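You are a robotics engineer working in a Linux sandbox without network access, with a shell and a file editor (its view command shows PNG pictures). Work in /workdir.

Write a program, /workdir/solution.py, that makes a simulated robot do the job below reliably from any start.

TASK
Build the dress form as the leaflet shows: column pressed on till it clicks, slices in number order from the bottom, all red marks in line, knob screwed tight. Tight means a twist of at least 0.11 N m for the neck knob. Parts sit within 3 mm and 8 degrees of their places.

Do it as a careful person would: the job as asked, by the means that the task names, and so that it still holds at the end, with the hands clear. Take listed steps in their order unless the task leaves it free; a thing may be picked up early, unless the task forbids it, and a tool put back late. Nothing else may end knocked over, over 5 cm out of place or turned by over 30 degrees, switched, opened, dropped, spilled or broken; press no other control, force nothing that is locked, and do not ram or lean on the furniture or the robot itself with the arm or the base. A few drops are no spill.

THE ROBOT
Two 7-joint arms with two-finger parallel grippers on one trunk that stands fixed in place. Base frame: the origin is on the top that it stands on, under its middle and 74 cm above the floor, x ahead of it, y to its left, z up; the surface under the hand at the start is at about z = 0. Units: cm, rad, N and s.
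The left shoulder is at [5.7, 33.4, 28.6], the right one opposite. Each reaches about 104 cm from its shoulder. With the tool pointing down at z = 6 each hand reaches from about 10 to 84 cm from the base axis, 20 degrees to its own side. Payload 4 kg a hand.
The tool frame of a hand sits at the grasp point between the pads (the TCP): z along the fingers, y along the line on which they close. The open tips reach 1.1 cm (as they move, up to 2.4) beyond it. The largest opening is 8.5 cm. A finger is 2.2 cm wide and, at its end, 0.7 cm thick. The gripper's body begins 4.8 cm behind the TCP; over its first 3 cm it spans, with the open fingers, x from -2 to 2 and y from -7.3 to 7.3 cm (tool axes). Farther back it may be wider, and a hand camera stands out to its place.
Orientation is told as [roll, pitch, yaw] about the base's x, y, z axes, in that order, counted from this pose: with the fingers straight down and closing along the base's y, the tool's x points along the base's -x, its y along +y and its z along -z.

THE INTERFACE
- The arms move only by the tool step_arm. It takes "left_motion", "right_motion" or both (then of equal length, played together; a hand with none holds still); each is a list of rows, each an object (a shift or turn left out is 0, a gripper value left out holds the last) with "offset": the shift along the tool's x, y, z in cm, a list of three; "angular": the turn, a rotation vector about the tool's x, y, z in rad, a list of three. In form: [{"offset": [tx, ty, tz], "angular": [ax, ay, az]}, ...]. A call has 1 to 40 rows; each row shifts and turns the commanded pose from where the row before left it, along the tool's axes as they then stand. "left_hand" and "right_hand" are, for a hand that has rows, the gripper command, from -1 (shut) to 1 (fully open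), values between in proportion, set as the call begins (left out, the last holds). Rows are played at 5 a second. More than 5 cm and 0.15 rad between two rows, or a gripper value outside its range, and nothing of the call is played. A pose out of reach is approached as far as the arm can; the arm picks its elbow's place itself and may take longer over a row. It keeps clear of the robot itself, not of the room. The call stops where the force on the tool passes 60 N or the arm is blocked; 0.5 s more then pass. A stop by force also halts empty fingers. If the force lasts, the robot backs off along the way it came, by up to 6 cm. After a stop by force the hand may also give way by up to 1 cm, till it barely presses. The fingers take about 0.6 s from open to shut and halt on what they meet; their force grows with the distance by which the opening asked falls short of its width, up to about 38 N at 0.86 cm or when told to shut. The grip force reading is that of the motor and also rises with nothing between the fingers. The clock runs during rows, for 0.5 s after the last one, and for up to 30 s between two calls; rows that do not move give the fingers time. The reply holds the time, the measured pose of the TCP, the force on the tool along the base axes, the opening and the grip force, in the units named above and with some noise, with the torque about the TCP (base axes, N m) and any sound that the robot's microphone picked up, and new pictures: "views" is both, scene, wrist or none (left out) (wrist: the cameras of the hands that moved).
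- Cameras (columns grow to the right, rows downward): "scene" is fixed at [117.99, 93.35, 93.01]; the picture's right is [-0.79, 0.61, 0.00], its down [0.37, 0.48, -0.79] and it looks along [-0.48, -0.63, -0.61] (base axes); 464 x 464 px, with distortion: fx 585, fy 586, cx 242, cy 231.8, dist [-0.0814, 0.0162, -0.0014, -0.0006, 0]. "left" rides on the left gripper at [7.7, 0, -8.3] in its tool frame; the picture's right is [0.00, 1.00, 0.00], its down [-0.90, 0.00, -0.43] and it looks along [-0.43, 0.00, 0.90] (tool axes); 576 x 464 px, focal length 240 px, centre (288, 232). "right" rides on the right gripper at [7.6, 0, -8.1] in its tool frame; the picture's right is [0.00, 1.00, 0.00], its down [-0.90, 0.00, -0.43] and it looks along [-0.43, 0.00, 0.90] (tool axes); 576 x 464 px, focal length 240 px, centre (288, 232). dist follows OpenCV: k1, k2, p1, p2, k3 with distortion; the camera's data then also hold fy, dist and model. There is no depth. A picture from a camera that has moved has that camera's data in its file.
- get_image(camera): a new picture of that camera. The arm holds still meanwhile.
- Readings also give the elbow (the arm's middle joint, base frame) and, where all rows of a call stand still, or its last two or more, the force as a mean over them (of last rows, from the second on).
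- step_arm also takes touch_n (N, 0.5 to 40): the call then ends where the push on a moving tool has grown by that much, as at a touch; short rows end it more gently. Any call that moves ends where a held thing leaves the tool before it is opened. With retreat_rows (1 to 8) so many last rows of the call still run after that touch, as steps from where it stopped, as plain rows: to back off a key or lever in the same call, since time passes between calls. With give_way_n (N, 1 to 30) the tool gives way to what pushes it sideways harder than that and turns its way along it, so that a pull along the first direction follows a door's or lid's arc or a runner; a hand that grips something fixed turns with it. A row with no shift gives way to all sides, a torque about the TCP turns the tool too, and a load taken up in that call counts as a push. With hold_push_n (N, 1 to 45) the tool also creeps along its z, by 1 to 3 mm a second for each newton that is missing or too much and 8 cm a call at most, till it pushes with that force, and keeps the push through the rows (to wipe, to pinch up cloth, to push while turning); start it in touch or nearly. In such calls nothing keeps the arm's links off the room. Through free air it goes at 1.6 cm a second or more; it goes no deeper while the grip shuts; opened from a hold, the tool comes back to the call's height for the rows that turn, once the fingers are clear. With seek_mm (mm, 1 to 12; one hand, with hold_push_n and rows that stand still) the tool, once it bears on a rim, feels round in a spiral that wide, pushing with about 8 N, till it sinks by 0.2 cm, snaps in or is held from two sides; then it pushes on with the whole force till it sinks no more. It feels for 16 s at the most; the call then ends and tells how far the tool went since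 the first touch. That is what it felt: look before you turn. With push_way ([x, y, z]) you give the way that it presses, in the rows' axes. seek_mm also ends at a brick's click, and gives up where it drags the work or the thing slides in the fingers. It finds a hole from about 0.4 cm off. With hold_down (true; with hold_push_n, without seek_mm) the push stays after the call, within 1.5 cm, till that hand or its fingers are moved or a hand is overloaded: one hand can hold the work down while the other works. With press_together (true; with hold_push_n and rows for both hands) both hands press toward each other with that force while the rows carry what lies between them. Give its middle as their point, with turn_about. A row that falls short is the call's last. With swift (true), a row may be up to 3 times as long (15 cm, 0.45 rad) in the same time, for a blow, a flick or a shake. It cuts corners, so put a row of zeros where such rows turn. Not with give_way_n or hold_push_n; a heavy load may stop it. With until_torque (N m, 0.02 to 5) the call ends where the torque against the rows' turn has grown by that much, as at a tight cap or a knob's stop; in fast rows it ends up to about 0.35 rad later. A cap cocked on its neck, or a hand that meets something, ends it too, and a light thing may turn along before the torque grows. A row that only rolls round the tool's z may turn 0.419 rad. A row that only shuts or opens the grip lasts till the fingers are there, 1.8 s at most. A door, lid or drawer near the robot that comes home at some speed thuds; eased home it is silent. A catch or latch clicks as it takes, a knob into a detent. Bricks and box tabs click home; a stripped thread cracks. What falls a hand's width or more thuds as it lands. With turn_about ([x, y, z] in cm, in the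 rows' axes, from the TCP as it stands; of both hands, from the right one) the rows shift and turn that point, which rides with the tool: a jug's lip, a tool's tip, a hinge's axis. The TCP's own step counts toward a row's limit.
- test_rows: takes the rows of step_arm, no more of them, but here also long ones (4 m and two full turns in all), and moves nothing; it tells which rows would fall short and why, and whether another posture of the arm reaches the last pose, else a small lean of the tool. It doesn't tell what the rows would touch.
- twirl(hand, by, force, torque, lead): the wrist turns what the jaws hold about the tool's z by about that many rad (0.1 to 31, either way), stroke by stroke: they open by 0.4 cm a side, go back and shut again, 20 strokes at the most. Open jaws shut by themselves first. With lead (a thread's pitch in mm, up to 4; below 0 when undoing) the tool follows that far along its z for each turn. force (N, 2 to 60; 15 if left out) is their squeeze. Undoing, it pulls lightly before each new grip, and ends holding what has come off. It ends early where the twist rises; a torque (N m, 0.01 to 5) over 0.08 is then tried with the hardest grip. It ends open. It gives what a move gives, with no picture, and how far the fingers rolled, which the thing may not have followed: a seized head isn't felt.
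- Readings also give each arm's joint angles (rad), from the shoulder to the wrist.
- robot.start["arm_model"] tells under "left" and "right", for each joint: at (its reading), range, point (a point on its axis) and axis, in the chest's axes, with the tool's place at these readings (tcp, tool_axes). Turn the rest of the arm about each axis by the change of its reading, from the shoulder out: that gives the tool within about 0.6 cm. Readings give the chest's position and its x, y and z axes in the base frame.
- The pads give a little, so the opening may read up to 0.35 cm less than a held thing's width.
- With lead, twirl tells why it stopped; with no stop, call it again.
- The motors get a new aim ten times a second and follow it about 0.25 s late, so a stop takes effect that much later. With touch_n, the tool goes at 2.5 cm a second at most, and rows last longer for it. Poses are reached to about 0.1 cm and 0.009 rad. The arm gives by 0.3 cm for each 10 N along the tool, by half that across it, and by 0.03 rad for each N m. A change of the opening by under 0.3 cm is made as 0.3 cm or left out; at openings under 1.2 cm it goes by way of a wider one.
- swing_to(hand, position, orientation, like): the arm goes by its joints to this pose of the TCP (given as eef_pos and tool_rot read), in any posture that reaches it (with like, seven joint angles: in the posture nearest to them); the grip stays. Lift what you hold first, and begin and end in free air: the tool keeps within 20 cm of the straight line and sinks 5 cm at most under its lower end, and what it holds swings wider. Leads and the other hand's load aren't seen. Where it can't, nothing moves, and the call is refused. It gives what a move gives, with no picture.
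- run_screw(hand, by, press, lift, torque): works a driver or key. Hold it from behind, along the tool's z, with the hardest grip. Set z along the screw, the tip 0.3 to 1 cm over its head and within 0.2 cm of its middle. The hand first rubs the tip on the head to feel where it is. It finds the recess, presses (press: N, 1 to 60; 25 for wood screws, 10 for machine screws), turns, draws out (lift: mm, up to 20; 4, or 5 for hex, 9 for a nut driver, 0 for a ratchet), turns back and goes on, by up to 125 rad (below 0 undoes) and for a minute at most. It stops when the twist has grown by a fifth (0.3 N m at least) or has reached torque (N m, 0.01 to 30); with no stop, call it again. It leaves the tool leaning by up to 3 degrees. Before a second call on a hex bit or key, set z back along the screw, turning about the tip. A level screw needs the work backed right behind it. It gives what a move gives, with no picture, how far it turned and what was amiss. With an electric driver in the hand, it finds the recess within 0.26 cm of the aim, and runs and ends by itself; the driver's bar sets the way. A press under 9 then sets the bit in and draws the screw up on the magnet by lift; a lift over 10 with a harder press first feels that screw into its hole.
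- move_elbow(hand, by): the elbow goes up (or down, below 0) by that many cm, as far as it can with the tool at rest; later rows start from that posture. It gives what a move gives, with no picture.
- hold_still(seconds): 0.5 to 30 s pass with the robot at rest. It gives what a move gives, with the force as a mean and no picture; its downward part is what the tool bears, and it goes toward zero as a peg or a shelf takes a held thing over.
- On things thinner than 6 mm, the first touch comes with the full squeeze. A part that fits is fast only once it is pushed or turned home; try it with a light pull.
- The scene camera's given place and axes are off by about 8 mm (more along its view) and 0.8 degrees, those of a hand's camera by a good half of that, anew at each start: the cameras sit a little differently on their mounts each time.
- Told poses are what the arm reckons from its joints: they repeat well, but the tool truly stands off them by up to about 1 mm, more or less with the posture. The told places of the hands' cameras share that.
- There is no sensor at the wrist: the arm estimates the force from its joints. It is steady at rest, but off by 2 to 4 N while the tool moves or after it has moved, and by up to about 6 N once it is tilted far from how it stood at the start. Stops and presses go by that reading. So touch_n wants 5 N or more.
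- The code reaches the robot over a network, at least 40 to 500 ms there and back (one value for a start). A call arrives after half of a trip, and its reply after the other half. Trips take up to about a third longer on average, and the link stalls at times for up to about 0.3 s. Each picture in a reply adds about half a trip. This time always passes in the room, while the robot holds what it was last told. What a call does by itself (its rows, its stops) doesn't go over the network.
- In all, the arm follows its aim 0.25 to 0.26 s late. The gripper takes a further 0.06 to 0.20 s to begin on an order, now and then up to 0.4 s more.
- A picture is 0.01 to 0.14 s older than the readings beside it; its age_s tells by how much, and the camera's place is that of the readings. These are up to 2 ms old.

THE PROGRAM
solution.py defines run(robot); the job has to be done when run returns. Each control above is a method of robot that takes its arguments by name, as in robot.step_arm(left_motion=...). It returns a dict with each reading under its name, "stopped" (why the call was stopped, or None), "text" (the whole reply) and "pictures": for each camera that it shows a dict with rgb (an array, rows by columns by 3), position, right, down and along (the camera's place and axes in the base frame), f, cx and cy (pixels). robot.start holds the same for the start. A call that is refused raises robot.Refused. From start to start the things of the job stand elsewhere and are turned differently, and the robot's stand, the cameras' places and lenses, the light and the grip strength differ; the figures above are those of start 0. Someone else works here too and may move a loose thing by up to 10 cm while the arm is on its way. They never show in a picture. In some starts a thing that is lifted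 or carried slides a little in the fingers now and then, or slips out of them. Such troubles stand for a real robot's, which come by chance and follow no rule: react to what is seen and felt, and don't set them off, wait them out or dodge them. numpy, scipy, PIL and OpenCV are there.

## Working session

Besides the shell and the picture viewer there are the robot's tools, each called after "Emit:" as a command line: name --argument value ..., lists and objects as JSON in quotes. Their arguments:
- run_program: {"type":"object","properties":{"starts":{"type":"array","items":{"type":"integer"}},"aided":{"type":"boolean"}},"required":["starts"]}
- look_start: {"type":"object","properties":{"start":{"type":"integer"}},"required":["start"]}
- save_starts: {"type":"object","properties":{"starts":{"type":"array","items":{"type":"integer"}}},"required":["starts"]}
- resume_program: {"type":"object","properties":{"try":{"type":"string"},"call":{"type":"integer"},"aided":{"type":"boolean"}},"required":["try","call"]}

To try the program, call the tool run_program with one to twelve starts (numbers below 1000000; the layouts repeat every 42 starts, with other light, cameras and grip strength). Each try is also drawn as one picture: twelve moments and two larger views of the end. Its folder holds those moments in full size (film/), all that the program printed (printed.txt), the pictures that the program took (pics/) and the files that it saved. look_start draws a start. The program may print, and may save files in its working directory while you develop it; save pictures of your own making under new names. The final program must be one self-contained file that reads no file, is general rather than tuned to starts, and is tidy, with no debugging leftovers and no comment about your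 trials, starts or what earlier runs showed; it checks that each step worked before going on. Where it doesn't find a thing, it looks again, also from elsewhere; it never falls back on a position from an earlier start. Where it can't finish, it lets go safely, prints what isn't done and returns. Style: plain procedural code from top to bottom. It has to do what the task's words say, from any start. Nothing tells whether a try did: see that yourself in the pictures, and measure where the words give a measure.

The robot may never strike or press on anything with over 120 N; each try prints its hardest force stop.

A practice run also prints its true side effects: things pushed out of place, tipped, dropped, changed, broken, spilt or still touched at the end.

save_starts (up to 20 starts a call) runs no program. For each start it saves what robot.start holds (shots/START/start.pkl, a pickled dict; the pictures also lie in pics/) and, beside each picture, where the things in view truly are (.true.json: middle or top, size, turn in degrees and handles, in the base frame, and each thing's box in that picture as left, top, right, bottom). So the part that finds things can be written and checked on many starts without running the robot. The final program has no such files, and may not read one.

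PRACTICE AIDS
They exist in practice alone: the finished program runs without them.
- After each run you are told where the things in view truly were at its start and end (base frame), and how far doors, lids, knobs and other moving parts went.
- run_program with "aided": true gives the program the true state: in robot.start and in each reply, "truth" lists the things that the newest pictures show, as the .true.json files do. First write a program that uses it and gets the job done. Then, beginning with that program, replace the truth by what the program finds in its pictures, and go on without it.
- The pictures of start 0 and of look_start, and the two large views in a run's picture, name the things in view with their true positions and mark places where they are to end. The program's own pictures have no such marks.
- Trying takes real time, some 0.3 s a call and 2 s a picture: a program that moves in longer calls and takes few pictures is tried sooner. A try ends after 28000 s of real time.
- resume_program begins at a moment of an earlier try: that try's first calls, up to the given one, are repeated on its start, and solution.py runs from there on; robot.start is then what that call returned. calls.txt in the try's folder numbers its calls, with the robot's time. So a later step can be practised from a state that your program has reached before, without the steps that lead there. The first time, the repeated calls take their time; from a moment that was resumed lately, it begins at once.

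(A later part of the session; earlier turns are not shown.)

```bash
cd /workdir; cat dev/p2_arm.py
```

```text
# ---------------------------------------------------------------- the arms and the room around them

def set_up(robot):
    state.clear()
    state.update(robot=robot, reply=robot.start, arm={}, fixtures={}, views=[],
                 parts={name: {"pose": None, "score": 0.0, "built": False} for name in ORDER},
                 mount={hand: np.eye(4) for hand in HANDS}, load={hand: None for hand in HANDS},
                 opening={hand: FULL_OPENING for hand in HANDS},
                 aim={hand: None for hand in HANDS})
    chest = np.array(robot.start["chest position"])
    for hand in HANDS:
        model = robot.start["arm_model"][hand]
        axes = unit(np.array(model["axis"]))
        state["arm"][hand] = {
            "at": np.array(model["at"]), "range": np.array(model["range"]), "axes": axes,
            "cross": np.cross(np.eye(3)[None], axes[:, None]), "points": np.array(model["point"]) + chest,
            "tool": pose(np.array(model["tcp"]) + chest, np.array(model["tool_axes"]).T)}
        base = state["arm"][hand]["points"][0]
        state["fixtures"][hand + " base"] = block(shift(base[0], base[1], 0), 4.8, 4.8, 0, 20, 4.8)
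    state["fixtures"]["table"] = block(np.eye(4), 300, 300, -20, 0, 0)


def tool(hand):
    reply = state["reply"]
    axes = Rotation.from_euler("xyz", reply[hand + "_tool_rot"]).as_matrix() @ DOWNWARD
    return pose(reply[hand + "_eef_pos"], axes)


def joints(hand):
    return np.array(state["reply"][hand + "_joint angles"], float)


def other(hand):
    return HANDS[hand == "left"]


def chain(hand, angles):
    """For each row of joint angles: the tool's pose and each joint's place and axis."""
    arm, count = state["arm"][hand], len(angles)
    axes, place = np.tile(np.eye(3), (count, 1, 1)), np.zeros((count, 3))
    points, spins = np.empty((count, 7, 3)), np.empty((count, 7, 3))
    for k in range(7):
        points[:, k], spins[:, k] = axes @ arm["points"][k] + place, axes @ arm["axes"][k]
        by, cross = (angles[:, k] - arm["at"][k])[:, None, None], arm["cross"][k]
        axes = axes @ (np.eye(3) + np.sin(by) * cross + (1 - np.cos(by)) * (cross @ cross))
        place = points[:, k] - axes @ arm["points"][k]
    frames = np.tile(np.eye(4), (count, 1, 1))
    frames[:, :3, :3], frames[:, :3, 3] = axes, place
    return frames @ arm["tool"], points, spins


def follow(hand, angles, goals, steps, elbow_up=0.0):
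    """Joint angles that bring the tool to the goals by the least change, and the misses in cm."""
    for step in range(steps + 1):
        frames, points, spins = chain(hand, angles)
        error = np.hstack([(goals[:, :3, 3] - frames[:, :3, 3]) / 40,
                           rotation_vector(goals[:, :3, :3] @ frames[:, :3, :3].transpose(0, 2, 1))])
        size = np.linalg.norm(error, axis=1, keepdims=True)
        if step == steps:
            return angles, 40 * size[:, 0]
        slope = np.concatenate([np.cross(spins, frames[:, None, :3, 3] - points) / 40, spins], axis=2)
        change = np.zeros_like(angles)
        if step < steps - 3:
            change[:, 2] = -elbow_up * angles[:, 2]
        rest = error * np.minimum(1, 0.5 / (size + 1e-9)) - np.einsum("nji,nj->ni", slope, change)
        normal = slope.transpose(0, 2, 1) @ slope + 4e-4 * np.eye(6)
        angles = angles + change + (slope @ np.linalg.solve(normal, rest[..., None]))[..., 0]
        angles[:, 3] = np.clip(angles[:, 3], 0.15, 2.8)


def posture(hand, goals):
    """Elbow-up joint angles for tool poses, and the misses in cm."""
    arm = state["arm"][hand]
    wrist = goals[:, :3, 3] - 31 * goals[:, :3, 2] - arm["points"][0]
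    angles = np.tile([0.0, 0.7, 0.0, 1.4, 0.0, 1.0, 0.0], (len(goals), 1))
    angles[:, 0] = np.arctan2(wrist[:, 1], wrist[:, 0]) * arm["axes"][0, 2]
    frames, _, spins = chain(hand, angles)
    angles[:, 6] = np.arctan2(np.sum(np.cross(frames[:, :3, 0], goals[:, :3, 0]) * spins[:, 6], axis=1),
                              np.sum(frames[:, :3, 0] * goals[:, :3, 0], axis=1))
    angles, miss = follow(hand, angles, goals, 16, elbow_up=0.7)
    return wrap(angles), miss


def joint_room(hand, angles):
    """How far postures are from the joints' ends, a stretched elbow and a straight wrist."""
    low, high = state["arm"][hand]["range"].T.copy()
    low[3], low[5] = 0.25, 0.2
    return np.minimum(angles - low, high - angles).min(axis=1)


def block(frame, half_x, half_y, bottom, top, rounding):
    """An obstacle: an upright prism with rounded corners."""
    return (inverse(frame @ shift(z=(bottom + top) / 2)),
            np.array([half_x - rounding, half_y - rounding, (top - bottom) / 2]), rounding)


def block_distance(obstacle, points):
    back, half, rounding = obstacle
    beyond = np.abs(carry(back, points)) - half
    side = (np.hypot(np.maximum(beyond[..., 0], 0), np.maximum(beyond[..., 1], 0))
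            + np.minimum(np.maximum(beyond[..., 0], beyond[..., 1]), 0) - rounding)
    return (np.hypot(np.maximum(side, 0), np.maximum(beyond[..., 2], 0))
            + np.minimum(np.maximum(side, beyond[..., 2]), 0))


def tip_reach(opening):
    """How far the fingertips stand beyond the TCP at this opening."""
    return min(2.42, 5.72 * math.sqrt(1 - ((opening / 2 - 0.5) / 5.72) ** 2) - 3.22)


def hand_spheres(opening):
    """Spheres (x, y, z, radius in the tool frame) round the fingers, the gripper and its camera."""
    tip, half = tip_reach(opening), opening / 2
    spheres = [(0, 0, -8, 3.0), (7.9, 0, -9.9, 2.6), (5, 0, -11.5, 1.5), (-4.3, 0, -10.3, 2.8)]
    spheres += [(0, 0, z, 4.7) for z in (-13, -17, -21, -25, -29)]
    spheres += [(5.5, y, -15.4, 2.9) for y in (-3, 0, 3)]
    for side in (-1, 1):
        spheres += [(0, side * 2.2, -8.3, 2.6), (0, side * 5.6, -8.2, 2.2)]
        spheres += [(0, side * (half + out), tip - 5.4, 1.9) for out in (0.2, 1.8)]
        for x in (-1.05, 0, 1.05):
            spheres += [(x, side * (half + out), tip - 0.03, 0.03) for out in (0, 0.7)]
            spheres += [(x * 0.7, side * (half + 0.7), tip - back, 0.7) for back in (1.2, 2.2, 3.2)]
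    return np.array(spheres)


def arm_spheres(hand, angles, spheres, tools=None):
    """Middles and radii of spheres round the whole arm: first the links, then those on the tool."""
    frames, points, _ = chain(hand, angles)
    frames = frames if tools is None else tools
    share = np.linspace(0, 1, 6)[None, :, None]
    links = [points[:, a, None] * (1 - share) + points[:, b, None] * share for a, b in ((1, 3), (3, 5))]
    on_tool = spheres[:, :3] @ frames[:, :3, :3].transpose(0, 2, 1) + frames[:, None, :3, 3]
    return np.concatenate(links + [on_tool], axis=1), np.r_[np.full(12, 5.5), spheres[:, 3]]


def obstacles(skip=()):
    found = [value for name, value in state["fixtures"].items() if name not in skip]
    for name, part in state["parts"].items():
        if name not in skip and part["pose"] is not None:
            found += [block(part["pose"], *size) for size in SHAPES[name]["blocks"]]
    return found


def clearance(hand, angles, spheres, skip=(), other_angles=None, tools=None):
    """The least distance in cm between the arm and anything else, for each posture."""
    middles, radii = arm_spheres(hand, angles, spheres, tools)
    least = np.full(len(angles), 9.0)
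    for obstacle in obstacles(skip):
        near = block_distance(obstacle, middles[:, 12:].mean(axis=1)) < 32
        if near.any():
            gaps = block_distance(obstacle, middles[near, 6:]) - radii[6:]
            least[near] = np.minimum(least[near], gaps.min(axis=1))
    least = np.minimum(least, (block_distance(state["fixtures"]["leaflet"], middles[:, :12]) - 5.5).min(axis=1))
    shoulder = np.linalg.norm(middles[:, 12:] - middles[:, :1], axis=2) - radii[12:] - 7
    if other_angles is None:
        other_angles = joints(other(hand))
    theirs, their_radii = arm_spheres(other(hand), other_angles[None], hand_spheres(FULL_OPENING)[:16])
    big = radii > 1.8
    between = (np.linalg.norm(middles[:, big, None] - theirs[0], axis=3)
               - radii[big, None] - their_radii - 1.0)
    return np.minimum(least, np.minimum(shoulder.min(axis=1), between.min(axis=(1, 2))))


# ---------------------------------------------------------------- moving

def blend(start, end, share):
    """The pose that lies this share of the straight way from start to end."""
    by = rotation_vector(start[:3, :3].T @ end[:3, :3]) * share
    return pose(start[:3, 3] + (end[:3, 3] - start[:3, 3]) * share, start[:3, :3] @ turn(*by)[:3, :3])


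def rows_through(start, frames, stride):
    rows = []
    for frame in frames:
        distance, angle = apart(start, frame)
        count = max(1, math.ceil(max(distance / stride, angle / 0.148)))
        stages = [blend(start, frame, k / count) for k in range(count + 1)]
        for before, after in zip(stages, stages[1:]):
            step = inverse(before) @ after
            rows.append({"offset": step[:3, 3].tolist(), "angular": rotation_vector(step[:3, :3]).tolist()})
        start = frame
    return rows


def still(count):
    return [{"offset": [0.0, 0.0, 0.0]} for _ in range(count)]


def aim(hand):
    """The pose that the hand was last told, or its measured pose where that isn't known."""
    told, now = state["aim"][hand], tool(hand)
    if told is None:
        return now
    distance, angle = apart(told, now)
    return told if distance < 0.25 and angle < 0.02 else now


def move(hand, frames, opening=None, stride=4.9, rest=0, **options):
    """Moves the tool straight through these poses. Tells whether it went all the way."""
    rows = rows_through(aim(hand), frames, stride) + still(rest)
    if opening is not None:
        state["opening"][hand] = opening
        options[hand + "_hand"] = float(np.clip(2 * opening / FULL_OPENING - 1, -1, 1))
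    goal = frames[-1] if frames else aim(hand)
    for first in range(0, len(rows), 40):
        state["reply"] = state["robot"].step_arm(**{hand + "_motion": rows[first:first + 40]}, **options)
        if state["reply"]["stopped"]:
            state["aim"][hand] = None
            return False
    state["aim"][hand] = goal
    return True


def yaw_and_lean(frame):
    lean = lean_to(-frame[:3, 2])
    return heading(turn(*-lean) @ frame @ pose(axes=DOWNWARD)), lean


def arcs(start, goal):
    """Ways up, over and down from start to goal at several heights, with either way of turning."""
    (yaw, lean), (end_yaw, end_lean) = yaw_and_lean(start), yaw_and_lean(goal)
    here, there = start[:3, 3], goal[:3, 3]
    short = wrap(end_yaw - yaw)
    aside = unit(np.cross(UP, there - here))
    low, ways = max(here[2], there[2]), []
    share = np.r_[np.zeros(5), np.linspace(0, 1, 25), np.ones(5)]
    leans = Rotation.from_rotvec(lean + np.outer(share, end_lean - lean)).as_matrix()
    for by in (short, short - math.copysign(2 * math.pi, short)):
        axes = leans @ Rotation.from_rotvec(np.outer(yaw + by * share, UP)).as_matrix() @ DOWNWARD
        for heights in [(here[2], there[2])] + [(max(low, z),) * 2 for z in (low, low + 5, low + 11, 33, 38)]:
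            for bow in (0, -12, 12, -24, 24):
                first, last = np.r_[here[:2], heights[0]], np.r_[there[:2], heights[1]]
                over = np.linspace(first, last, 25) + bow * np.outer(np.sin(np.linspace(0, math.pi, 25)), aside)
                places = np.vstack([np.linspace(here, first, 6)[:-1], over, np.linspace(last, there, 6)[1:]])
                frames = np.tile(np.eye(4), (len(places), 1, 1))
                frames[:, :3, :3], frames[:, :3, 3] = axes, places
                length = np.linalg.norm(np.diff(places, axis=0), axis=1).sum()
                ways.append((length + 20 * abs(by), frames))
    return np.array([frames for _, frames in sorted(ways, key=lambda way: way[0])])


def play(hand, angles, ways):
    """The joint angles along each way as the arm would follow it, and whether it can."""
    now, good, track = np.tile(angles, (len(ways), 1)), np.ones(len(ways), bool), []
    for k in range(ways.shape[1]):
        before = now
        now, miss = follow(hand, now, ways[:, k], 2)
        good &= (miss < 0.7) & (np.abs(now - before).max(axis=1) < 0.6)
        good &= joint_room(hand, now) > min(0.03, joint_room(hand, angles[None])[0] - 0.02)
        track.append(now)
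    return np.stack(track, axis=1), good


def carried_spheres(hand, opening=None):
    """Spheres round the hand and what it holds."""
    if state["load"][hand] is None:
        return hand_spheres(state["opening"][hand] if opening is None else opening)
    name, in_hand = state["load"][hand]
    skin = carry(in_hand, SHAPES[name]["skin"])
    return np.vstack([hand_spheres(state["reply"][hand + "_grip_width"]), np.c_[skin, np.zeros(len(skin))]])


def route(hand, goal, opening=None):
    """A clear way to the goal and the posture at its end, or None."""
    ways, spheres = arcs(tool(hand), goal), carried_spheres(hand, opening)
    tracks, good = play(hand, joints(hand), ways)
    for way, track in zip(ways[good], tracks[good]):
        gaps = clearance(hand, track, spheres, tools=way)
        from_start = np.linalg.norm(track - track[0], axis=1)
        to_end = np.linalg.norm(track - track[-1], axis=1)
        needed = np.minimum(1.5, np.minimum(gaps[0] + 3 * from_start, gaps[-1] + 3 * to_end) - 0.3)
        if gaps[-1] > 0 and (gaps >= needed).all():
            return way, track[-1]
    return None


def thinned(way):
    """The fewest poses of a way that still describe it within a few millimetres."""
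    kept, first = [], 0
    for last in range(2, len(way)):
        sizes = [apart(way[first], way[k]) for k in range(first + 1, last + 1)]
        spans = [distance + 20 * angle for distance, angle in sizes]
        misses = [apart(blend(way[first], way[last], span / (spans[-1] + 1e-9)), way[first + 1 + k])
                  for k, span in enumerate(spans)]
        if sizes[-1][1] > 1.5 or any(distance > 0.3 or angle > 0.02 for distance, angle in misses):
            first = last - 1
            kept.append(way[first])
    return kept + [way[-1]]


def swing(hand, goal):
    """Takes the arm by its joints to the goal, elbow up, where that way is well clear. Tells whether it did."""
    angles, miss = posture(hand, goal[None])
    track = np.linspace(joints(hand), angles[0], 40)
    if miss[0] > 0.15 or joint_room(hand, angles)[0] < 0.05 or clearance(hand, track, carried_spheres(hand)).min() < 3:
        return False
    orientation = Rotation.from_matrix(goal[:3, :3] @ DOWNWARD).as_euler("xyz")
    try:
        state["reply"] = state["robot"].swing_to(hand=hand, position=goal[:3, 3].tolist(),
                                                 orientation=orientation.tolist(), like=angles[0].tolist())
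    except state["robot"].Refused:
        return False
    trace("swing", hand, track[0].round(2), track[-1].round(2))  #D
    state["aim"][hand] = None
    return not state["reply"]["stopped"]


def glide(hand, goal, opening=None, rest=0):
    """Brings the tool to the goal along a clear way. Tells whether it got there."""
    found = route(hand, goal, opening)
    if found is None:
        return False
    move(hand, thinned(found[0]), opening, rest=rest)
    distance, angle = apart(tool(hand), goal)
    if not (distance < 1.0 and angle < 0.05): trace("glide missed", hand, distance, angle, joints(hand), found[1].round(2), state["reply"]["text"][:300])  #D
    return distance < 1.0 and angle < 0.05


def travel(hand, goal, opening=None, rest=0):
    """Like glide, but where that fails it rises, swings over the goal and comes down there."""
    if glide(hand, goal, opening, rest):
        return True
    trace("no glide", hand, joints(hand), goal[:3, 3].round(1))  #D
    for height in (22, 34):
        if tool(hand)[2, 3] < height:
            glide(hand, shift(z=height - tool(hand)[2, 3]) @ tool(hand))
        if swing(hand, shift(z=max(0, height - goal[2, 3])) @ goal):
            return glide(hand, goal, opening, rest)
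    return False


def raise_elbow(hand):
    """Brings an elbow that has drifted aside back up."""
    if abs(joints(hand)[2]) > 0.7 and not swing(hand, tool(hand)):
        try:
            state["reply"] = state["robot"].move_elbow(hand=hand, by=15)
        except state["robot"].Refused:
            pass


def parking(hand):
    side = 1 if hand == "left" else -1
    return [tool_at((47, side * 54, 34), side * yaw) for yaw in (2.4, 1.6, 3.2, 0.8, 4.0, 0.0, 4.8)]


def parked_joints(hand):
    return posture(hand, np.array(parking(hand)[:1]))[0][0]


def is_parked(hand):
    return apart(tool(hand), parking(hand)[0])[0] < 3


def park(hand):
    """Takes a hand out of the other one's way."""
    if not is_parked(hand):
        spots = sorted(parking(hand), key=lambda spot: apart(spot, tool(hand))[1])
        if not any(glide(hand, spot) for spot in spots[:3]):
            travel(hand, parking(hand)[0])
        raise_elbow(hand)


def take_turn(hand):
    """Clears the stage for this hand."""
    park(other(hand))
    raise_elbow(hand)


def effort(hand, goals):
    """A small cost for the turn to each goal and for a change of hands."""
    angles = np.linalg.norm(rotation_vector(tool(hand)[:3, :3].T @ goals[:, :3, :3]), axis=1)
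    return 0.08 * angles + 0.3 * is_parked(hand)


def ease(hand, goals, spheres, skip=(), least=0.0):
    """A cost for each tool pose: low where the arm reaches it freely, infinite where it doesn't."""
    angles, miss = posture(hand, goals)
    room = joint_room(hand, angles)
    cost = np.full(len(goals), np.inf)
    good = (miss < 0.15) & (room > 0.06)
    if good.any():
        gaps = clearance(hand, angles[good], spheres, skip, parked_joints(other(hand)), goals[good])
        cost[good] = np.where(gaps > least, 4 * np.maximum(0, 0.35 - room[good]) + 2 * np.maximum(0, 0.3 - gaps), np.inf)
    return cost


def trace(*a):  #D
    print("%6.1f" % state["reply"]["t"], *[np.round(x, 2) if isinstance(x, (float, np.ndarray)) else x for x in a], flush=True)  #D


def show(frame):  #D
    return "[%.2f %.2f %.2f yaw %.1f tilt %.1f]" % (*frame[:3, 3], math.degrees(heading(frame)), math.degrees(tilt(frame)))  #D
```

```bash
cd /workdir; cat dev/p3_see.py dev/p4_find.py
```

```text
# ---------------------------------------------------------------- pictures and fitting shapes to them

CAMERA_PLACE = (7.68, 0.0, -8.3)
TRIALS = np.random.default_rng(1).normal(size=(1500, 6))


def make_view(picture, hand=None):
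    """A picture with its camera's told pose, its colours as lightness and two hues, and the hand in it."""
    rgb = cv2.GaussianBlur(picture["rgb"].astype(np.float32), (0, 0), 0.6)
    red, green, blue = rgb.transpose(2, 0, 1)
    hues = [cv2.GaussianBlur(hue, (0, 0), 0.7) for hue in (1.5 * (red - green), green - blue)]
    axes = Rotation.from_matrix(np.c_[picture["right"], picture["down"], picture["along"]]).as_matrix()
    view = {"picture": picture, "hand": hand, "told": pose(picture["position"], axes), "rgb": rgb,
            "colour": np.dstack([rgb.mean(axis=2)] + hues), "free": np.ones(rgb.shape[:2], np.uint8),
            "glow": cv2.GaussianBlur(rgb.mean(axis=2), (0, 0), 3) + 15}
    if hand:
        view["tool"], view["opening"] = tool(hand), state["reply"][hand + "_grip_width"]
        view["free"] = free_of_hand(view)
    return view


def camera(view):
    return view["told"] @ state["mount"][view["hand"]] if view["hand"] else view["told"]


def to_pixels(view, seen):
    """Pixels of points given in the camera's frame."""
    picture, depth = view["picture"], np.maximum(seen[..., 2], 0.5)
    x, y = seen[..., 0] / depth, seen[..., 1] / depth
    if "dist" in picture:
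        k1, k2, p1, p2, k3 = picture["dist"]
        r2 = np.minimum(x * x + y * y, 2.5)
        gain = 1 + r2 * (k1 + r2 * (k2 + r2 * k3))
        x, y = x * gain + 2 * p1 * x * y + p2 * (r2 + 2 * x * x), y * gain + p1 * (r2 + 2 * y * y) + 2 * p2 * x * y
    return np.stack([picture["f"] * x + picture["cx"] - 0.5,
                     picture.get("fy", picture["f"]) * y + picture["cy"] - 0.5], axis=-1)


def project(view, points):
    return to_pixels(view, carry(inverse(camera(view)), points))


def sample(image, pixels, border=cv2.BORDER_REPLICATE):
    grid = pixels.reshape(len(pixels), -1, 2).astype(np.float32)
    values = cv2.remap(image, grid, None, cv2.INTER_LINEAR, borderMode=border)
    return values.reshape(pixels.shape[:-1] + image.shape[2:])


def is_free(view, pixels):
    return sample(view["free"], pixels, cv2.BORDER_CONSTANT) > 0


def free_of_hand(view):
    """A mask of the pixels in which the camera's own gripper doesn't show."""
    tip, half = tip_reach(view["opening"]), view["opening"] / 2
    boxes = [((-2.2, 2.2), (-8, 8), (-8.0, -5.3))]
    for side in (-1, 1):
        boxes += [((-1.2, 1.2), (side * (half + 0.05), side * (half + 1.5)), (tip - 4, tip + 0.1)),
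                  ((-2.0, 2.0), (side * (half - 0.2), side * (half + 3.3)), (tip - 6.5, tip - 3.7))]
    free = np.zeros(view["rgb"].shape[:2], np.uint8)
    free[3:-3, 3:-3] = 1
    for box in boxes:
        corners = np.array(np.meshgrid(*box)).reshape(3, -1).T
        pixels = project(view, carry(view["tool"], corners)).astype(np.int32)
        cv2.fillConvexPoly(free, cv2.convexHull(pixels), 0)
    return free


def visible_edges(view, name, frame):
    """The shape's outline and creases as this camera sees them: points, normals in the picture, weights."""
    edges = SHAPES[name]["edges"]
    sight = unit(carry(inverse(frame), camera(view)[:3, 3]) - edges[:, :3])
    first, second = np.sum(edges[:, 6:9] * sight, axis=1), np.sum(edges[:, 9:12] * sight, axis=1)
    crease = np.sum(edges[:, 6:9] * edges[:, 9:12], axis=1) < 0.5
    chosen = (first * second < 0) | (crease & (first > 0) & (second > 0))
    edges, sight = edges[chosen], sight[chosen]
    rays = edges[:, None, :3] + sight[:, None] * np.array([0.15, 0.35, 0.6, 1, 1.5, 2.2, 3])[:, None]
    hidden = np.zeros(len(edges), bool)
    for size in SHAPES[name].get("cores", ()):
        hidden |= (block_distance(block(np.eye(4), *size), rays) < 0).any(axis=1)
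    pixels = project(view, carry(frame, edges[:, :3]))
    along = project(view, carry(frame, edges[:, :3] + 0.02 * edges[:, 3:6])) - pixels
    shown = ~hidden & is_free(view, pixels)
    return edges[shown, :3], unit(along[shown])[:, ::-1] * (1, -1), edges[shown, 12]


def edge_profiles(view, pixels, normals, reach):
    """The change of colour at half-pixel steps along each normal, and the brightness there."""
    steps = np.arange(-math.ceil(2 * reach) - 1, math.ceil(2 * reach) + 2) / 2
    line = pixels[:, None] + steps[:, None] * normals[:, None]
    aside = normals[:, None, ::-1] * (1, -1)
    colours = sum(sample(view["colour"], line + by * aside) for by in (-1, 0, 1)) / 3
    change = np.linalg.norm(colours[:, 2:] - colours[:, :-2], axis=2)
    return steps[1:-1], change, sample(view["glow"], line[:, 1:-1])


def nudged(frame, by):
    return frame @ pose(by[:3], Rotation.from_rotvec(by[3:]).as_matrix())


def slopes(view, frame, points, normals):
    """How the edges move along their normals with the part's pose and with the camera's."""
    back = inverse(camera(view)) @ frame
    seen = carry(back, points)
    pixels = to_pixels(view, seen)
    push = np.stack([np.sum((to_pixels(view, seen + 0.01 * axis) - pixels) * normals, axis=1)
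                     for axis in np.eye(3)], axis=1) / 0.01
    local = push @ back[:3, :3]
    return pixels, np.c_[local, np.cross(points, local)], -np.c_[push, np.cross(seen, push)]


def nearest_edges(view, pixels, normals, reach):
    """The offset of the likeliest edge along each normal, and how clear it is."""
    steps, change, glow = edge_profiles(view, pixels, normals, reach + 0.5)
    before, middle, after = change[:, :-2], change[:, 1:-1], change[:, 2:]
    strength = np.where((middle >= before) & (middle > after), middle / glow[:, 1:-1], 0)
    worth = strength / (strength + 0.08)
    best = np.argmax(worth * np.exp(-(steps[1:-1] / reach) ** 2), axis=1)
    each = np.arange(len(best))
    low, peak, high = before[each, best], middle[each, best], after[each, best]
    offsets = steps[1:-1][best] + 0.25 * np.clip((high - low) / (2 * peak - low - high + 1e-9), -1, 1)
    return offsets, np.clip((strength[each, best] - 0.015) / 0.04, 0, 1)


def pixels_per_cm(view, frame):
    return view["picture"]["f"] / max(3.0, carry(inverse(camera(view)), frame[:3, 3])[2])


def rough_fit(name, frame, views, spread):
    """The best of many poses scattered about this one."""
    trials = np.r_[np.zeros((1, 6)), TRIALS * spread]
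    score = np.zeros(len(trials))
    for view in views:
        points, normals, weights = visible_edges(view, name, frame)
        if len(points) < 10:
            continue
        pixels, slope, _ = slopes(view, frame, points, normals)
        moves = trials @ slope.T
        steps, change, glow = edge_profiles(view, pixels, normals, min(30, 2.5 * moves.std() + 2))
        worth = ndimage.gaussian_filter1d(change / (change + 0.1 * glow), 1 + moves.std() / 3, axis=1)
        index = np.clip(np.rint((moves - steps[0]) * 2), 0, len(steps) - 1).astype(int)
        score += worth[np.arange(len(points)), index] @ np.sqrt(weights) / np.sqrt(weights).sum()
    return nudged(frame, trials[np.argmax(score * (1 - 0.01 * np.r_[0, np.sum(TRIALS ** 2, axis=1)]))])


def adjust(items, views, reaches, mounts=False):
    """Fits the poses of items (name, pose, spread) to the edges in the views, if asked the cameras' mounts too."""
    frames = [frame for _, frame, _ in items]
    first_mount, first_view = 6 * len(items), 6 * len(items) + 12
    spread = np.concatenate([spread for _, _, spread in items]
                            + [np.repeat([0.5, 0.012], 3) if mounts else np.full(6, 1e-6)] * 2
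                            + [np.full(3 * len(views), 0.04 if len(views) > 1 else 1e-6)])
    total = np.zeros(len(spread))
    for reach in reaches:
        groups = []
        for v, view in enumerate(views):
            sway = total[first_view + 3 * v:first_view + 3 * v + 3]
            swayed = dict(view, told=view["told"] @ shift(*sway))
            for k, (name, _, _) in enumerate(items):
                points, normals, weights = visible_edges(swayed, name, frames[k])
                if len(points) < 10:
                    continue
                pixels, by_part, by_camera = slopes(swayed, frames[k], points, normals)
                window = max(1.5, reach * pixels_per_cm(view, frames[k]))
                offsets, clear = nearest_edges(view, pixels, normals, window)
                columns = np.r_[6 * k + np.arange(6), first_mount + 6 * HANDS.index(view["hand"]) + np.arange(6),
                                first_view + 3 * v + np.arange(3)]
                groups.append((columns, np.c_[by_part, by_camera, by_camera[:, :3]], offsets, weights * clear, window))
        step = np.zeros(len(spread))
        for narrowing in (1.0, 0.6, 0.35):
            normal, pull = np.diag(spread ** -2.0), -total / spread ** 2
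            for columns, slope, offsets, weights, window in groups:
                misses = (offsets - slope @ step[columns]) / max(0.5, window * narrowing)
                weighted = slope.T * (weights / (1 + misses ** 2) ** 2)
                normal[np.ix_(columns, columns)] += weighted @ slope
                pull[columns] += weighted @ offsets
            step = np.linalg.solve(normal, pull)
        total += step
        frames = [nudged(frame, step[6 * k:6 * k + 6]) for k, frame in enumerate(frames)]
        if mounts:
            for h, hand in enumerate(HANDS):
                state["mount"][hand] = nudged(state["mount"][hand], step[first_mount + 6 * h:][:6])
    return frames


def agreement(name, frame, views):
    """The share of the shape's visible edges that the pictures show where they should be."""
    met, expected = 0.0, 1e-9
    for view in views:
        points, normals, weights = visible_edges(view, name, frame)
        if len(points) >= 10:
            offsets, clear = nearest_edges(view, project(view, carry(frame, points)), normals, 2.0)
            met += np.sum(weights * clear * np.exp(-(offsets / 0.9) ** 2))
            expected += weights.sum()
    return met / expected


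def fit(name, frame, views, spread):
    """The pose near this one at which the shape suits the views best, and how well it does."""
    spread = np.array(spread, float)
    frame = rough_fit(name, frame, views, spread)
    if spread[:3].max() > 0.25:
        frame = rough_fit(name, frame, views, spread / 3)
    frame = adjust([(name, frame, spread)], views, (0.2, 0.12, 0.08, 0.05))[0]
    return frame, agreement(name, frame, views)


# ---------------------------------------------------------------- taking pictures

def photograph(source):
    picture = state["robot"].get_image(camera=source)["pictures"][source]
    view = make_view(picture, source if source in HANDS else None)
    state["views"].append({k: view[k] for k in ("picture", "hand", "tool", "opening") if k in view})  #D
    return view


def viewpoints(target, distance, leans):
    """Tool poses whose camera has the target at this distance, clear of the fingers; their leans and yaws."""
    frames, angles = [], []
    for lean in leans:
        for side in np.arange(8 if lean else 1) * math.pi / 4:
            for yaw in np.arange(12) * math.pi / 6:
                sight = shift(*target) @ turn(lean * math.cos(side), lean * math.sin(side)) @ tool_at((0, 0, 0), yaw)
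                frames.append(sight @ shift(z=-distance) @ turn(y=0.14) @ inverse(shift(*CAMERA_PLACE)))
                angles.append((lean, yaw))
    return np.array(frames), np.array(angles)


def look_at(target, distance, hands=HANDS, yaw=None, period=2 * math.pi, leans=(0, 0.2, 0.4, 0.6, 0.8)):
    """A view of the target from the hand that gets there best, or None."""
    frames, angles = viewpoints(target, distance, leans)
    options = []
    for hand in hands:
        if state["load"][hand] is None:
            cost = ease(hand, frames, hand_spheres(FULL_OPENING) + (0, 0, 0, 1.0)) + 3 * angles[:, 0]
            cost += effort(hand, frames)
            if yaw is not None:
                cost += 1.5 * np.abs((angles[:, 1] - yaw + period / 2) % period - period / 2)
            options += [(cost[k], hand, k) for k in np.argsort(cost)[:8] if np.isfinite(cost[k])]
    for _, hand, k in sorted(options)[:6]:
        take_turn(hand)
        if travel(hand, frames[k], FULL_OPENING, rest=2):
            return photograph(hand)
    return None


# ---------------------------------------------------------------- finding the mat

def plan_grid(frame, half_x, half_y, step, height):
    x, y = np.meshgrid(np.arange(-half_x, half_x + step / 2, step), np.arange(-half_y, half_y + step / 2, step),
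                       indexing="ij")
    return carry(frame, np.dstack([x, y, np.full_like(x, height)]))


def greenness(rgb):
    red, green, blue = np.moveaxis(np.log(rgb + 8), -1, 0)
    return np.clip(np.minimum(green - red, green - blue + 0.25), -0.1, 0.3)


def find_mat(views, about, span, yaws, step):
    """The pose of the mat, x pointing away from the robot, and how much greener it is than its surroundings."""
    best, belt = (-1, None), 3
    greens = [greenness(view["rgb"]) for view in views]
    inner, outer = ([int(round(2 * (half + more) / step)) | 1 for half in MAT_HALF] for more in (0, belt))
    for yaw in yaws:
        frame = about @ turn(z=yaw)
        grid = plan_grid(frame, MAT_HALF[0] + span + belt, MAT_HALF[1] + span + belt, step, MAT_TOP)
        green, seen = np.zeros(grid.shape[:2], np.float32), np.full(grid.shape[:2], 1e-3, np.float32)
        for view, values in zip(views, greens):
            pixels = project(view, grid)
            free = is_free(view, pixels)
            green, seen = green + free * sample(values, pixels), seen + free
        inside, whole = (ndimage.uniform_filter(green / seen, size, mode="constant") for size in (inner, outer))
        score = (inside - whole) / (1 - np.prod(inner) / np.prod(outer))
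        k = np.unravel_index(np.argmax(score), score.shape)
        if score[k] > best[0]:
            best = (score[k], level((*grid[k][:2], 0), heading(frame)))
    score, mat = best
    return mat if mat[:2, 0] @ mat[:2, 3] > 0 else mat @ turn(z=math.pi), score


def note_mat(mat, top):
    state["mat"] = mat
    state["fixtures"]["mat"] = block(mat, *MAT_HALF, 0, top, 0)
    state["fixtures"]["leaflet"] = block(mat @ shift(-19, -6, 0) @ turn(y=-0.42) @ shift(-10), 10, 25, 0, 32, 0)
```

```bash
cd /workdir; cat dev/p5_parts.py dev/p6_survey.py; cat dev/e7.py; cat dev/ld.py
```

```text
# ---------------------------------------------------------------- finding the parts

def tones(rgb):
    """Colours as log ratios: red to green, green to blue, and the log of green."""
    red, green, blue = np.moveaxis(np.log(rgb + 4), -1, 0)
    return np.stack([red - green, green - blue, green], axis=-1)


def tones_at(view, points):
    """The tones at these points of the room, counted from the mat's; none for points that aren't shown."""
    pixels = project(view, points)
    return tones(sample(view["rgb"], pixels)[is_free(view, pixels)]) - state["tone"][view["hand"]]


def note_mat_tones(views):
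    state["tone"] = {hand: np.zeros(3) for hand in HANDS}
    grid = plan_grid(state["mat"], MAT_HALF[0] - 1, MAT_HALF[1] - 1, 1.0, MAT_TOP).reshape(-1, 3)
    for hand in {view["hand"] for view in views}:
        seen = np.vstack([tones_at(view, grid) for view in views if view["hand"] == hand])
        state["tone"][hand] = np.median(seen[seen[:, 0] <= np.percentile(seen[:, 0], 75)], axis=0)


def on_plane(view, pixels, height):
    """Where the rays through these pixels of a hand's camera meet a level plane."""
    picture, eye = view["picture"], camera(view)
    rays = np.c_[(pixels + 0.5 - (picture["cx"], picture["cy"])) / picture["f"], np.ones(len(pixels))] @ eye[:3, :3].T
    return eye[:3, 3] + rays * ((height - eye[2, 3]) / np.minimum(rays[:, 2], -0.05))[:, None]


def beyond_mat(place):
    """How far a place lies outside the mat's nearest edge (below 0: inside), and the way out there."""
    local = carry(inverse(state["mat"]), place)[:2]
    beyond = np.abs(local) - MAT_HALF
    k = np.argmax(beyond)
    return beyond[k], state["mat"][:3, k] * np.sign(local[k])


def patches(view):
    """Compact patches that stand out in the view: their middle, length, width, heading and tone."""
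    if "patches" in view:
        return view["patches"]
    image = cv2.GaussianBlur(tones(view["rgb"]) - state["tone"][view["hand"]], (0, 0), 0.8).astype(np.float32)
    layers = ((image[..., 0], np.arange(0.15, 0.66, 0.04)), (image[..., 0] + image[..., 1], np.arange(0.2, 1.3, 0.05)),
              (image[..., 0] + image[..., 2], np.arange(-0.5, 1.4, 0.07)))
    view["patches"] = []
    for layer, levels in layers:
        for threshold in levels:
            for outline in cv2.findContours(np.uint8(layer > threshold), cv2.RETR_LIST, cv2.CHAIN_APPROX_NONE)[0]:
                if 18 < len(outline) < 800 and cv2.contourArea(outline) > len(outline) ** 2 / 24:
                    view["patches"] += describe_patch(view, outline[:, 0].astype(float))
    return view["patches"]


def describe_patch(view, outline):
    rim = on_plane(view, outline, 2.0)
    sums = cv2.moments(rim[:, :2].astype(np.float32))
    if not 2 < sums["m00"] < 110:
        return []
    middle = np.array([sums["m10"] / sums["m00"], sums["m01"] / sums["m00"], 2.0])
    spreads, axes = np.linalg.eigh(np.array([[sums["mu20"], sums["mu11"]], [sums["mu11"], sums["mu02"]]]) / sums["m00"])
    width, length = 4 * np.sqrt(np.abs(spreads))
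    inner = tones_at(view, middle + 0.65 * (rim[::2] - middle))
    if (sums["m00"] < 0.66 * width * length or len(inner) < 0.4 * len(rim) or beyond_mat(middle)[0] > 25
            or steepness(view, middle) < 0.55):
        return []
    return [{"middle": middle, "length": length, "width": width, "heading": math.atan2(axes[1, 1], axes[0, 1]),
             "tone": np.median(inner, axis=0)}]


def steepness(view, place):
    return unit(camera(view)[:3, 3] - place)[2]


def tone_miss(kind, tone):
    return np.linalg.norm((tone - LOOKS[kind][0]) * (1, 1, 0.2))


def clues(kind, views):
    """Places where patches suit this kind of part, the best supported first."""
    shortest, longest, thinnest, widest = LOOKS[kind][1]
    found = [patch for view in views for patch in patches(view)
             if shortest < patch["length"] < longest and thinnest < patch["width"] < widest
             and tone_miss(kind, patch["tone"]) < (0.4 if kind == "collar" else 0.15)
             and block_distance(state["fixtures"]["leaflet"], patch["middle"]) > 0]
    result = []
    while found:
        middles = np.array([patch["middle"] for patch in found])
        gaps = np.linalg.norm(middles[:, None] - middles, axis=2)
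        area = np.array([patch["length"] * patch["width"] for patch in found])
        near = gaps[np.argmax((gaps < 0.6) @ area ** 2)]
        group = [patch for patch, gap in zip(found, near) if gap < 0.6]
        result.append({"middle": middles[near < 0.6].mean(axis=0),
                       "heading": np.angle(np.mean([np.exp(2j * patch["heading"]) for patch in group])) / 2,
                       "size": np.median([(patch["width"], patch["length"]) for patch in group], axis=0)})
        found = [patch for patch, gap in zip(found, near) if gap > 1.0]
    return result


def best_views(place, views, count=3):
    """The views that show this place best."""
    ring = place + np.c_[oval(2, 2, 2, count=8), np.zeros(8)]
    worth = [is_free(view, project(view, ring)).mean() ** 3 * steepness(view, place) ** 2
             / np.linalg.norm(camera(view)[:3, 3] - place) for view in views]
    return [views[k] for k in np.argsort(worth)[::-1][:count] if worth[k] > 0.25 * max(worth)]


def label_match(name, frame, views):
    """How well the top of a slice shows its number, up to 1."""
    points, ink = LABELS[name]
    matches, weights = [0.0], [1e-6]
    for view in views:
        pixels, sharpness = project(view, carry(frame, points)), pixels_per_cm(view, frame)
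        if is_free(view, pixels).mean() > 0.9:
            blur = 0.95 / (sharpness * (points[0, 1, 0] - points[0, 0, 0]))
            seen = sample(view["rgb"], pixels)[..., 0]
            matches.append(np.corrcoef(-seen.ravel(), cv2.GaussianBlur(ink, (0, 0), blur).ravel())[0, 1])
            weights.append(sharpness ** 2)
    return np.average(np.nan_to_num(matches), weights=weights)


def red_match(name, frame, views):
    """How clearly the red mark shows where it should, up to 1."""
    contrasts = [0.0]
    for view in views:
        on, left, right = (tones_at(view, carry(frame, RED_MARKS[name] + (x, 0, 0))) for x in (0, -0.55, 0.55))
        if min(len(on), len(left), len(right)) > 0:
            contrasts.append((on.mean(axis=0) - (left.mean(axis=0) + right.mean(axis=0)) / 2) @ (1, -0.5, 0))
    return float(np.clip(np.mean(contrasts[1:] or contrasts) / 0.2, 0, 1))


def likeness(name, frame, views):
    """How well a part at this pose explains the views by its edges, tone, number and red mark, up to 1."""
    skin = SHAPES[name]["skin"]
    inner = carry(frame, skin.mean(axis=0) + 0.65 * (skin - skin.mean(axis=0)))
    seen = np.vstack([tones_at(view, inner) for view in views])
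    if len(seen) < 10:
        return 0.0
    miss = tone_miss(KIND[name], np.median(seen, axis=0)) * (0.35 if name == "collar" else 1)
    score = agreement(name, frame, views)
    if name in LABELS:
        score = 0.45 * score + 0.45 * label_match(name, frame, views) + 0.1 * red_match(name, frame, views)
    elif name in RED_MARKS and tilt(frame) < 0.6:
        score = 0.8 * score + 0.2 * red_match(name, frame, views)
    return score - float(np.clip(3 * (miss - 0.08), 0, 0.5))


FLAT, SLOPING = (0.35, 0.35, 0.03, 0.006, 0.006, 0.12), (0.35, 0.35, 0.12, 0.05, 0.05, 0.12)
LYING = (0.3, 0.35, 0.35, 0.2, 0.1, 0.01)


def slice_rests(name, middle, yaw):
    """The ways in which a slice may lie at a place, flat or across the mat's edge: (pose, spread)."""
    _, front, back = SLICE_SIZES[SLICES.index(name) + 1]
    beyond, outward = beyond_mat(middle)
    from_middle = turn(z=yaw) @ shift(0, (front - back) / 2, -0.6)
    reach = np.max(carry(from_middle, SHAPES[name]["edges"][:, :3]) @ outward)
    poses = [(shift(*middle[:2], floor + 0.6) @ from_middle, FLAT)
             for floor, possible in ((MAT_TOP, beyond < 0.8), (0.0, beyond > reach - 0.8)) if possible]
    if -0.8 < beyond < reach + 0.8:
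        slopes = np.arange(0.05, 0.9, 0.01)
        misses = reach * np.sin(slopes) + (max(beyond, 0.1) - 0.6 * np.sin(slopes)) * np.tan(slopes) - MAT_TOP
        slope = slopes[np.argmin(np.abs(misses))]
        height = reach * math.sin(slope) + 0.6 * math.cos(slope)
        poses.append((shift(*middle[:2], height) @ turn(*np.cross(UP, outward) * slope) @ from_middle, SLOPING))
    return poses


def resting_poses(name, middle, yaw):
    """The ways in which a part may lie at a place: (pose, spread)."""
    if name in SLICES:
        return slice_rests(name, middle, yaw) + slice_rests(name, middle, yaw + math.pi)
    beyond, height = beyond_mat(middle)[0], SHAPES[name]["height"]
    floors = [MAT_TOP] * int(beyond < 1.0) + [0.0] * int(beyond > 0.5)
    poses = [(level((*middle[:2], floor), yaw), FLAT) for floor in floors]
    if name == "collar":
        poses.insert(0, (level((*middle[:2], 2.1), 0), (0.35, 0.35, 0.2, 0.01, 0.01, 0.01)))
    if name in ("column", "neck", "knob"):
        radius, slope = {"column": (1.72, 0.1), "neck": (1.2, 0.0), "knob": (1.25, 0.0)}[name]
        poses += [(level((*middle[:2], floor + radius), yaw + by) @ turn(y=math.pi / 2 - slope) @ shift(z=-0.52 * height), LYING)
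                  for floor in floors for by in np.array([0, 2, 1, 3, 4, 6, 5, 7][:4 if name == "neck" else 8]) * math.pi / 4]
    return poses


def spun(name, frame, views):
    """The fit of the foot or the column after finding how it is turned about its own axis."""
    frame = max((frame @ turn(z=by) for by in np.arange(0, 2 * math.pi, 0.09)), key=lambda one: likeness(name, one, views))
    return fit(name, frame, views, (0.05, 0.05, 0.03, 0.01, 0.01, 0.06))[0]


def explain(names, clue, views):
    """Which of these like parts suits a clue best: (score, name, pose)."""
    def size_miss(name):
        return np.abs(np.sort(np.ptp(SHAPES[name]["skin"], axis=0)[:2]) + 0.3 - clue["size"]).sum()

    best, views = (0.0, None, None), best_views(clue["middle"], views)
    for name in sorted(names, key=size_miss) if views else ():
        for start, spread in resting_poses(name, clue["middle"], clue["heading"]):
            frame = fit(name, start, views, spread)[0]
            best = max(best, (likeness(name, frame, views), name, frame), key=lambda one: one[0])
        if best[0] > 0.76:
            break
    score, name, frame = best
    if name in ("foot", "column"):
        frame = spun(name, frame, views)
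        score = likeness(name, frame, views)
    return score, name, frame


def taken(place):
    """Whether a known part is at this place."""
    return any(block_distance(block(part["pose"], *size), np.r_[place[:2], part["pose"][2, 3] + 0.6]) < 0.2
               for name, part in state["parts"].items() if part["pose"] is not None
               for size in SHAPES[name]["blocks"])


def search(kind, views):
    """Notes the parts of this kind that the views show at places where no part is known."""
    names = [name for name in ORDER if KIND[name] == kind and not state["parts"][name]["built"]]
    for clue in clues(kind, views)[:8 + 4 * len(names)]:
        if all(state["parts"][name]["score"] > 0.62 for name in names):
            break
        if not taken(clue["middle"]):
            score, name, frame = explain(names, clue, views)
            if DEBUG: print("   ", kind, clue["middle"][:2].round(1), name, round(float(score), 2))
            if score > 0.35 and score > state["parts"][name]["score"]:
                state["parts"][name].update(pose=frame, score=score)
DEBUG=0


# ---------------------------------------------------------------- the survey and close looks

KINDS = ("foot", "orange", "pale", "column", "collar", "knob", "neck")
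ON_TABLE = np.array([0.5, 0.5, 1e-3, 1e-4, 1e-4, 0.05])


def locate_mat():
    """Finds the mat roughly with the fixed camera, again with the hands out of the way."""
    view = make_view(state["robot"].start["pictures"]["scene"])
    for _ in range(2):
        mat, contrast = find_mat([view], shift(50), 40, np.arange(-1.57, 1.57, 0.05), 1.0)
        note_mat(find_mat([view], mat, 3, np.arange(-0.05, 0.051, 0.01), 0.3)[0], 7)
        for hand in HANDS:
            park(hand)
        view = photograph("scene")
    return contrast > 0.08


def overview(height=33):
    """Views of the whole mat and its surroundings, each half from the hand on that side."""
    mat, views = state["mat"], []
    for hand, side in zip(HANDS, (1, -1)):
        for along, across in ((38, 5), (24, -5), (8, 8)):
            views.append(look_at(carry(mat, (across, side * along, 2)), height, [hand], heading(mat), math.pi))
        first = yaw_and_lean(tool(hand))[0]
        for by in (0, 2.1, 4.2):
            views.append(look_at(carry(mat, (2, 0, 2)), height - 10, [hand], first + by))
    return [view for view in views if view]


def calibrate(views, names, reaches):
    """Fits the cameras' mounts together with the mat and those of these parts that lie flat."""
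    parts = state["parts"]
    names = [name for name in names if parts[name]["score"] > 0.5 and tilt(parts[name]["pose"]) < 0.03]
    flat = [level((*parts[name]["pose"][:2, 3], MAT_TOP * (parts[name]["pose"][2, 3] > 0.6)), heading(parts[name]["pose"]))
            for name in names]
    items = [(name, frame, ON_TABLE) for name, frame in zip(["mat"] + names, [state["mat"]] + flat)]
    mat, *frames = adjust(items, views, reaches, mounts=True)
    note_mat(mat, MAT_TOP)
    for name, frame in zip(names, frames):
        parts[name]["pose"] = frame
    for view in views:
        view.pop("patches", None)


def survey():
    """Finds the mat and the parts, and learns how the hands' cameras sit. Tells whether the foot was found."""
    if not locate_mat():
        return False
    for height in (33, 39):
        views = overview(height)
        if {view["hand"] for view in views} == set(HANDS):
            note_mat(find_mat(views, state["mat"], 4, np.arange(-0.05, 0.051, 0.01), 0.3)[0], MAT_TOP)
            note_mat_tones(views)
            calibrate(views, [], (1.0, 1.0, 0.6, 0.3, 0.2, 0.1))
            search("foot", views)
            calibrate(views, ["foot"], (0.5, 0.3, 0.2, 0.1, 0.05))
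            for kind in KINDS:
                search(kind, views)
            calibrate(views, ["foot"] + SLICES, (0.2, 0.1, 0.05, 0.05))
            trace("survey", len(views), [(n, round(float(p["score"]), 2)) for n, p in state["parts"].items() if p["score"] < 0.7], [np.round(apart(np.eye(4), m), 3) for m in state["mount"].values()])  #D
            if state["parts"]["foot"]["pose"] is not None:
                state["parts"]["foot"]["built"] = True
                return True
    return False


def middle_of(name):
    return carry(state["parts"][name]["pose"], (0, 0, SHAPES[name]["height"] / 2))


def confirm(name, views):
    """Updates a loose part, or the one that is there instead, from close views. Tells whether it is there."""
    part = state["parts"][name]
    if name in SLICES:
        frame = fit(name, part["pose"], views, FLAT if tilt(part["pose"]) < 0.03 else SLOPING)[0]
        score = likeness(name, frame, views)
        if score > 0.72:
            part.update(pose=frame, score=score)
            return True
    rivals = [one for one in ORDER if KIND[one] == KIND[name] and not state["parts"][one]["built"]]
    middle = middle_of(name)
    clue = min([one for one in clues(KIND[name], views) if np.linalg.norm(one["middle"][:2] - middle[:2]) < 2.0]
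               or [{"middle": middle, "heading": heading(part["pose"]), "size": np.zeros(2)}],
               key=lambda one: np.linalg.norm(one["middle"][:2] - middle[:2]))
    score, found, frame = explain(rivals, clue, views)
    trace("confirm", name, found, score)  #D
    part["score"] = 0.0
    if score > 0.45:
        state["parts"][found].update(pose=frame, score=score)
    return part["score"] > 0


def close_views(name, hands=HANDS):
    """One close view of a slice that lies flat, else two from different sides."""
    middle, frame = middle_of(name), state["parts"][name]["pose"]
    views = [look_at(middle, 17, hands, heading(frame) if name in SLICES else None, math.pi)]
    if views[0] and not (name in SLICES and tilt(frame) < 0.03):
        hand = views[0]["hand"]
        views.append(look_at(middle, 16, [hand], yaw_and_lean(tool(hand))[0], leans=(0.55, 0.7)))
    return [view for view in views if view]


def run(robot):
    import pickle
    set_up(robot)
    survey()
    pickle.dump((robot.start,state['views']),open('log.pkl','wb'))
    out={}
    for name in ('column','neck','collar','knob'):
        if state['parts'][name]['pose'] is None: continue
        a=show(state['parts'][name]['pose'])
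        V=close_views(name); ok=confirm(name,V)
        trace(name,a,ok,show(state['parts'][name]['pose']),state['parts'][name]['score'])
        m=middle_of(name); h=V[0]['hand']; y=yaw_and_lean(tool(h))[0]
        if name!='column':
            for k in range(3): V.append(look_at(m,15,[h],y+2.1*k,leans=(0.9,)))
        out[name]=[{k: v[k] for k in ("picture", "hand", "tool", "opening")} for v in V if v]
    pickle.dump((out,{k:state[k] for k in ('parts','mount','mat','tone')}),open('close.pkl','wb'))
import pickle,sys,os,glob,time,json
D=os.path.dirname(os.path.abspath('/workdir/dev/x'))
for f in sorted(glob.glob('/workdir/dev/p[0-9]*.py')): exec(compile(open(f).read(),f,'exec'))
from dv import save
np.set_printoptions(precision=3,suppress=True,linewidth=180)
class Fake:
    class Refused(Exception): pass
    def __init__(s,start): s.start=start
def old_view(L,w=8.53):
    h=L['hand']
    if h=='scene': return make_view(L['pic'])
    state['reply']={h+'_eef_pos':L['tool'][:3,3],h+'_tool_rot':Rotation.from_matrix(L['tool'][:3,:3]@DOWNWARD).as_euler('xyz'),h+'_grip_width':w}
    return make_view(L['pic'],h)
def overlay(view,items,centre=None,half=None,size=400,dots=True):
    if centre is None:
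        px=project(view,carry(items[0][1],SHAPES[items[0][0]]['skin'])); centre=(px.min(0)+px.max(0))/2; half=half or max(20,(px.max(0)-px.min(0)).max()*0.62)
    s=size/(2*half)
    M=np.array([[s,0,size/2-s*centre[0]],[0,s,size/2-s*centre[1]]])
    im=cv2.warpAffine(view['picture']['rgb'],M,(size,size),flags=cv2.INTER_CUBIC)
    for name,frame in items:
        if not dots: break
        pts,n,w=visible_edges(view,name,frame)
        if len(pts)==0: continue
        for p in project(view,carry(frame,pts))*s+M[:,2]:
            cv2.circle(im,(int(round(p[0]*16)),int(round(p[1]*16))),16,(0,255,255),-1,cv2.LINE_AA,4)
    return im
def fmt(T): return '%7.2f %7.2f %6.2f yaw %6.1f tilt %4.1f'%(*T[:3,3],math.degrees(heading(T)),math.degrees(tilt(T)))
def truth_items(start):
    T={}
    for t in start['truth']:
        if t['name']=='form slice':
            k=min(SLICE_SIZES,key=lambda k:abs(2*SLICE_SIZES[k][0]-t['size'][0])+abs(SLICE_SIZES[k][1]+SLICE_SIZES[k][2]-t['size'][1]))
            a,f,b=SLICE_SIZES[k]
            T[SLICES[k-1]]=(level((*t['centre'][:2],t['foot_top_z'][0]),math.radians(t['yaw']))@shift(y=(f-b)/2),t['tilt'],t)
        else: T[t['name'][5:]]=(level((*t['centre'][:2],t['foot_top_z'][0]),math.radians(t['yaw'])),t['tilt'],t)
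    return T
def side_view(view,frame,ur,vr,res=0.016):
    ax=frame[:3,2]; u=unit(np.cross(ax,camera(view)[:3,3]-frame[:3,3]))
    a,b=np.meshgrid(np.arange(ur[0],ur[1],res),np.arange(vr[1],vr[0],-res))
    im=sample(view['picture']['rgb'],project(view,frame[:3,3]+a[...,None]*u+b[...,None]*ax))
    im=np.ascontiguousarray(np.clip((im/255.)**0.75*300,0,255).astype(np.uint8))
    for i in np.arange(np.ceil(ur[0]*2),ur[1]*2):
        for j in np.arange(np.ceil(vr[0]*2),vr[1]*2):
            cv2.circle(im,(int((i/2-ur[0])/res+.5),int((vr[1]-j/2)/res+.5)),2 if (i%2==0 and j%2==0) else 1,(255,0,0) if i==0 or j==0 else (0,200,255),-1)
    return im
def ray_hit(view,px,z):
    c=camera(view);p=view['picture']; d=c[:3,:3]@[(px[0]+.5-p['cx'])/p['f'],(px[1]+.5-p['cy'])/p['f'],1]
    return c[:3,3]+d*(z-c[2,3])/d[2]
def load_view(L):
    h=L['hand']
    if not h: return make_view(L['picture'])
    state['reply']=dict(state['reply']); state['reply'].update({h+'_eef_pos':L['tool'][:3,3],h+'_tool_rot':Rotation.from_matrix(L['tool'][:3,:3]@DOWNWARD).as_euler('xyz'),h+'_grip_width':L['opening']})
    return make_view(L['picture'],h)
def load_survey(s,run='*'):
    start,LOG=pickle.load(open(sorted(glob.glob(f'../runs/{run}_start{s}/log.pkl'))[0 if run=='*' else -1],'rb')); set_up(Fake(start))
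    return start,[load_view(L) for L in LOG]
```

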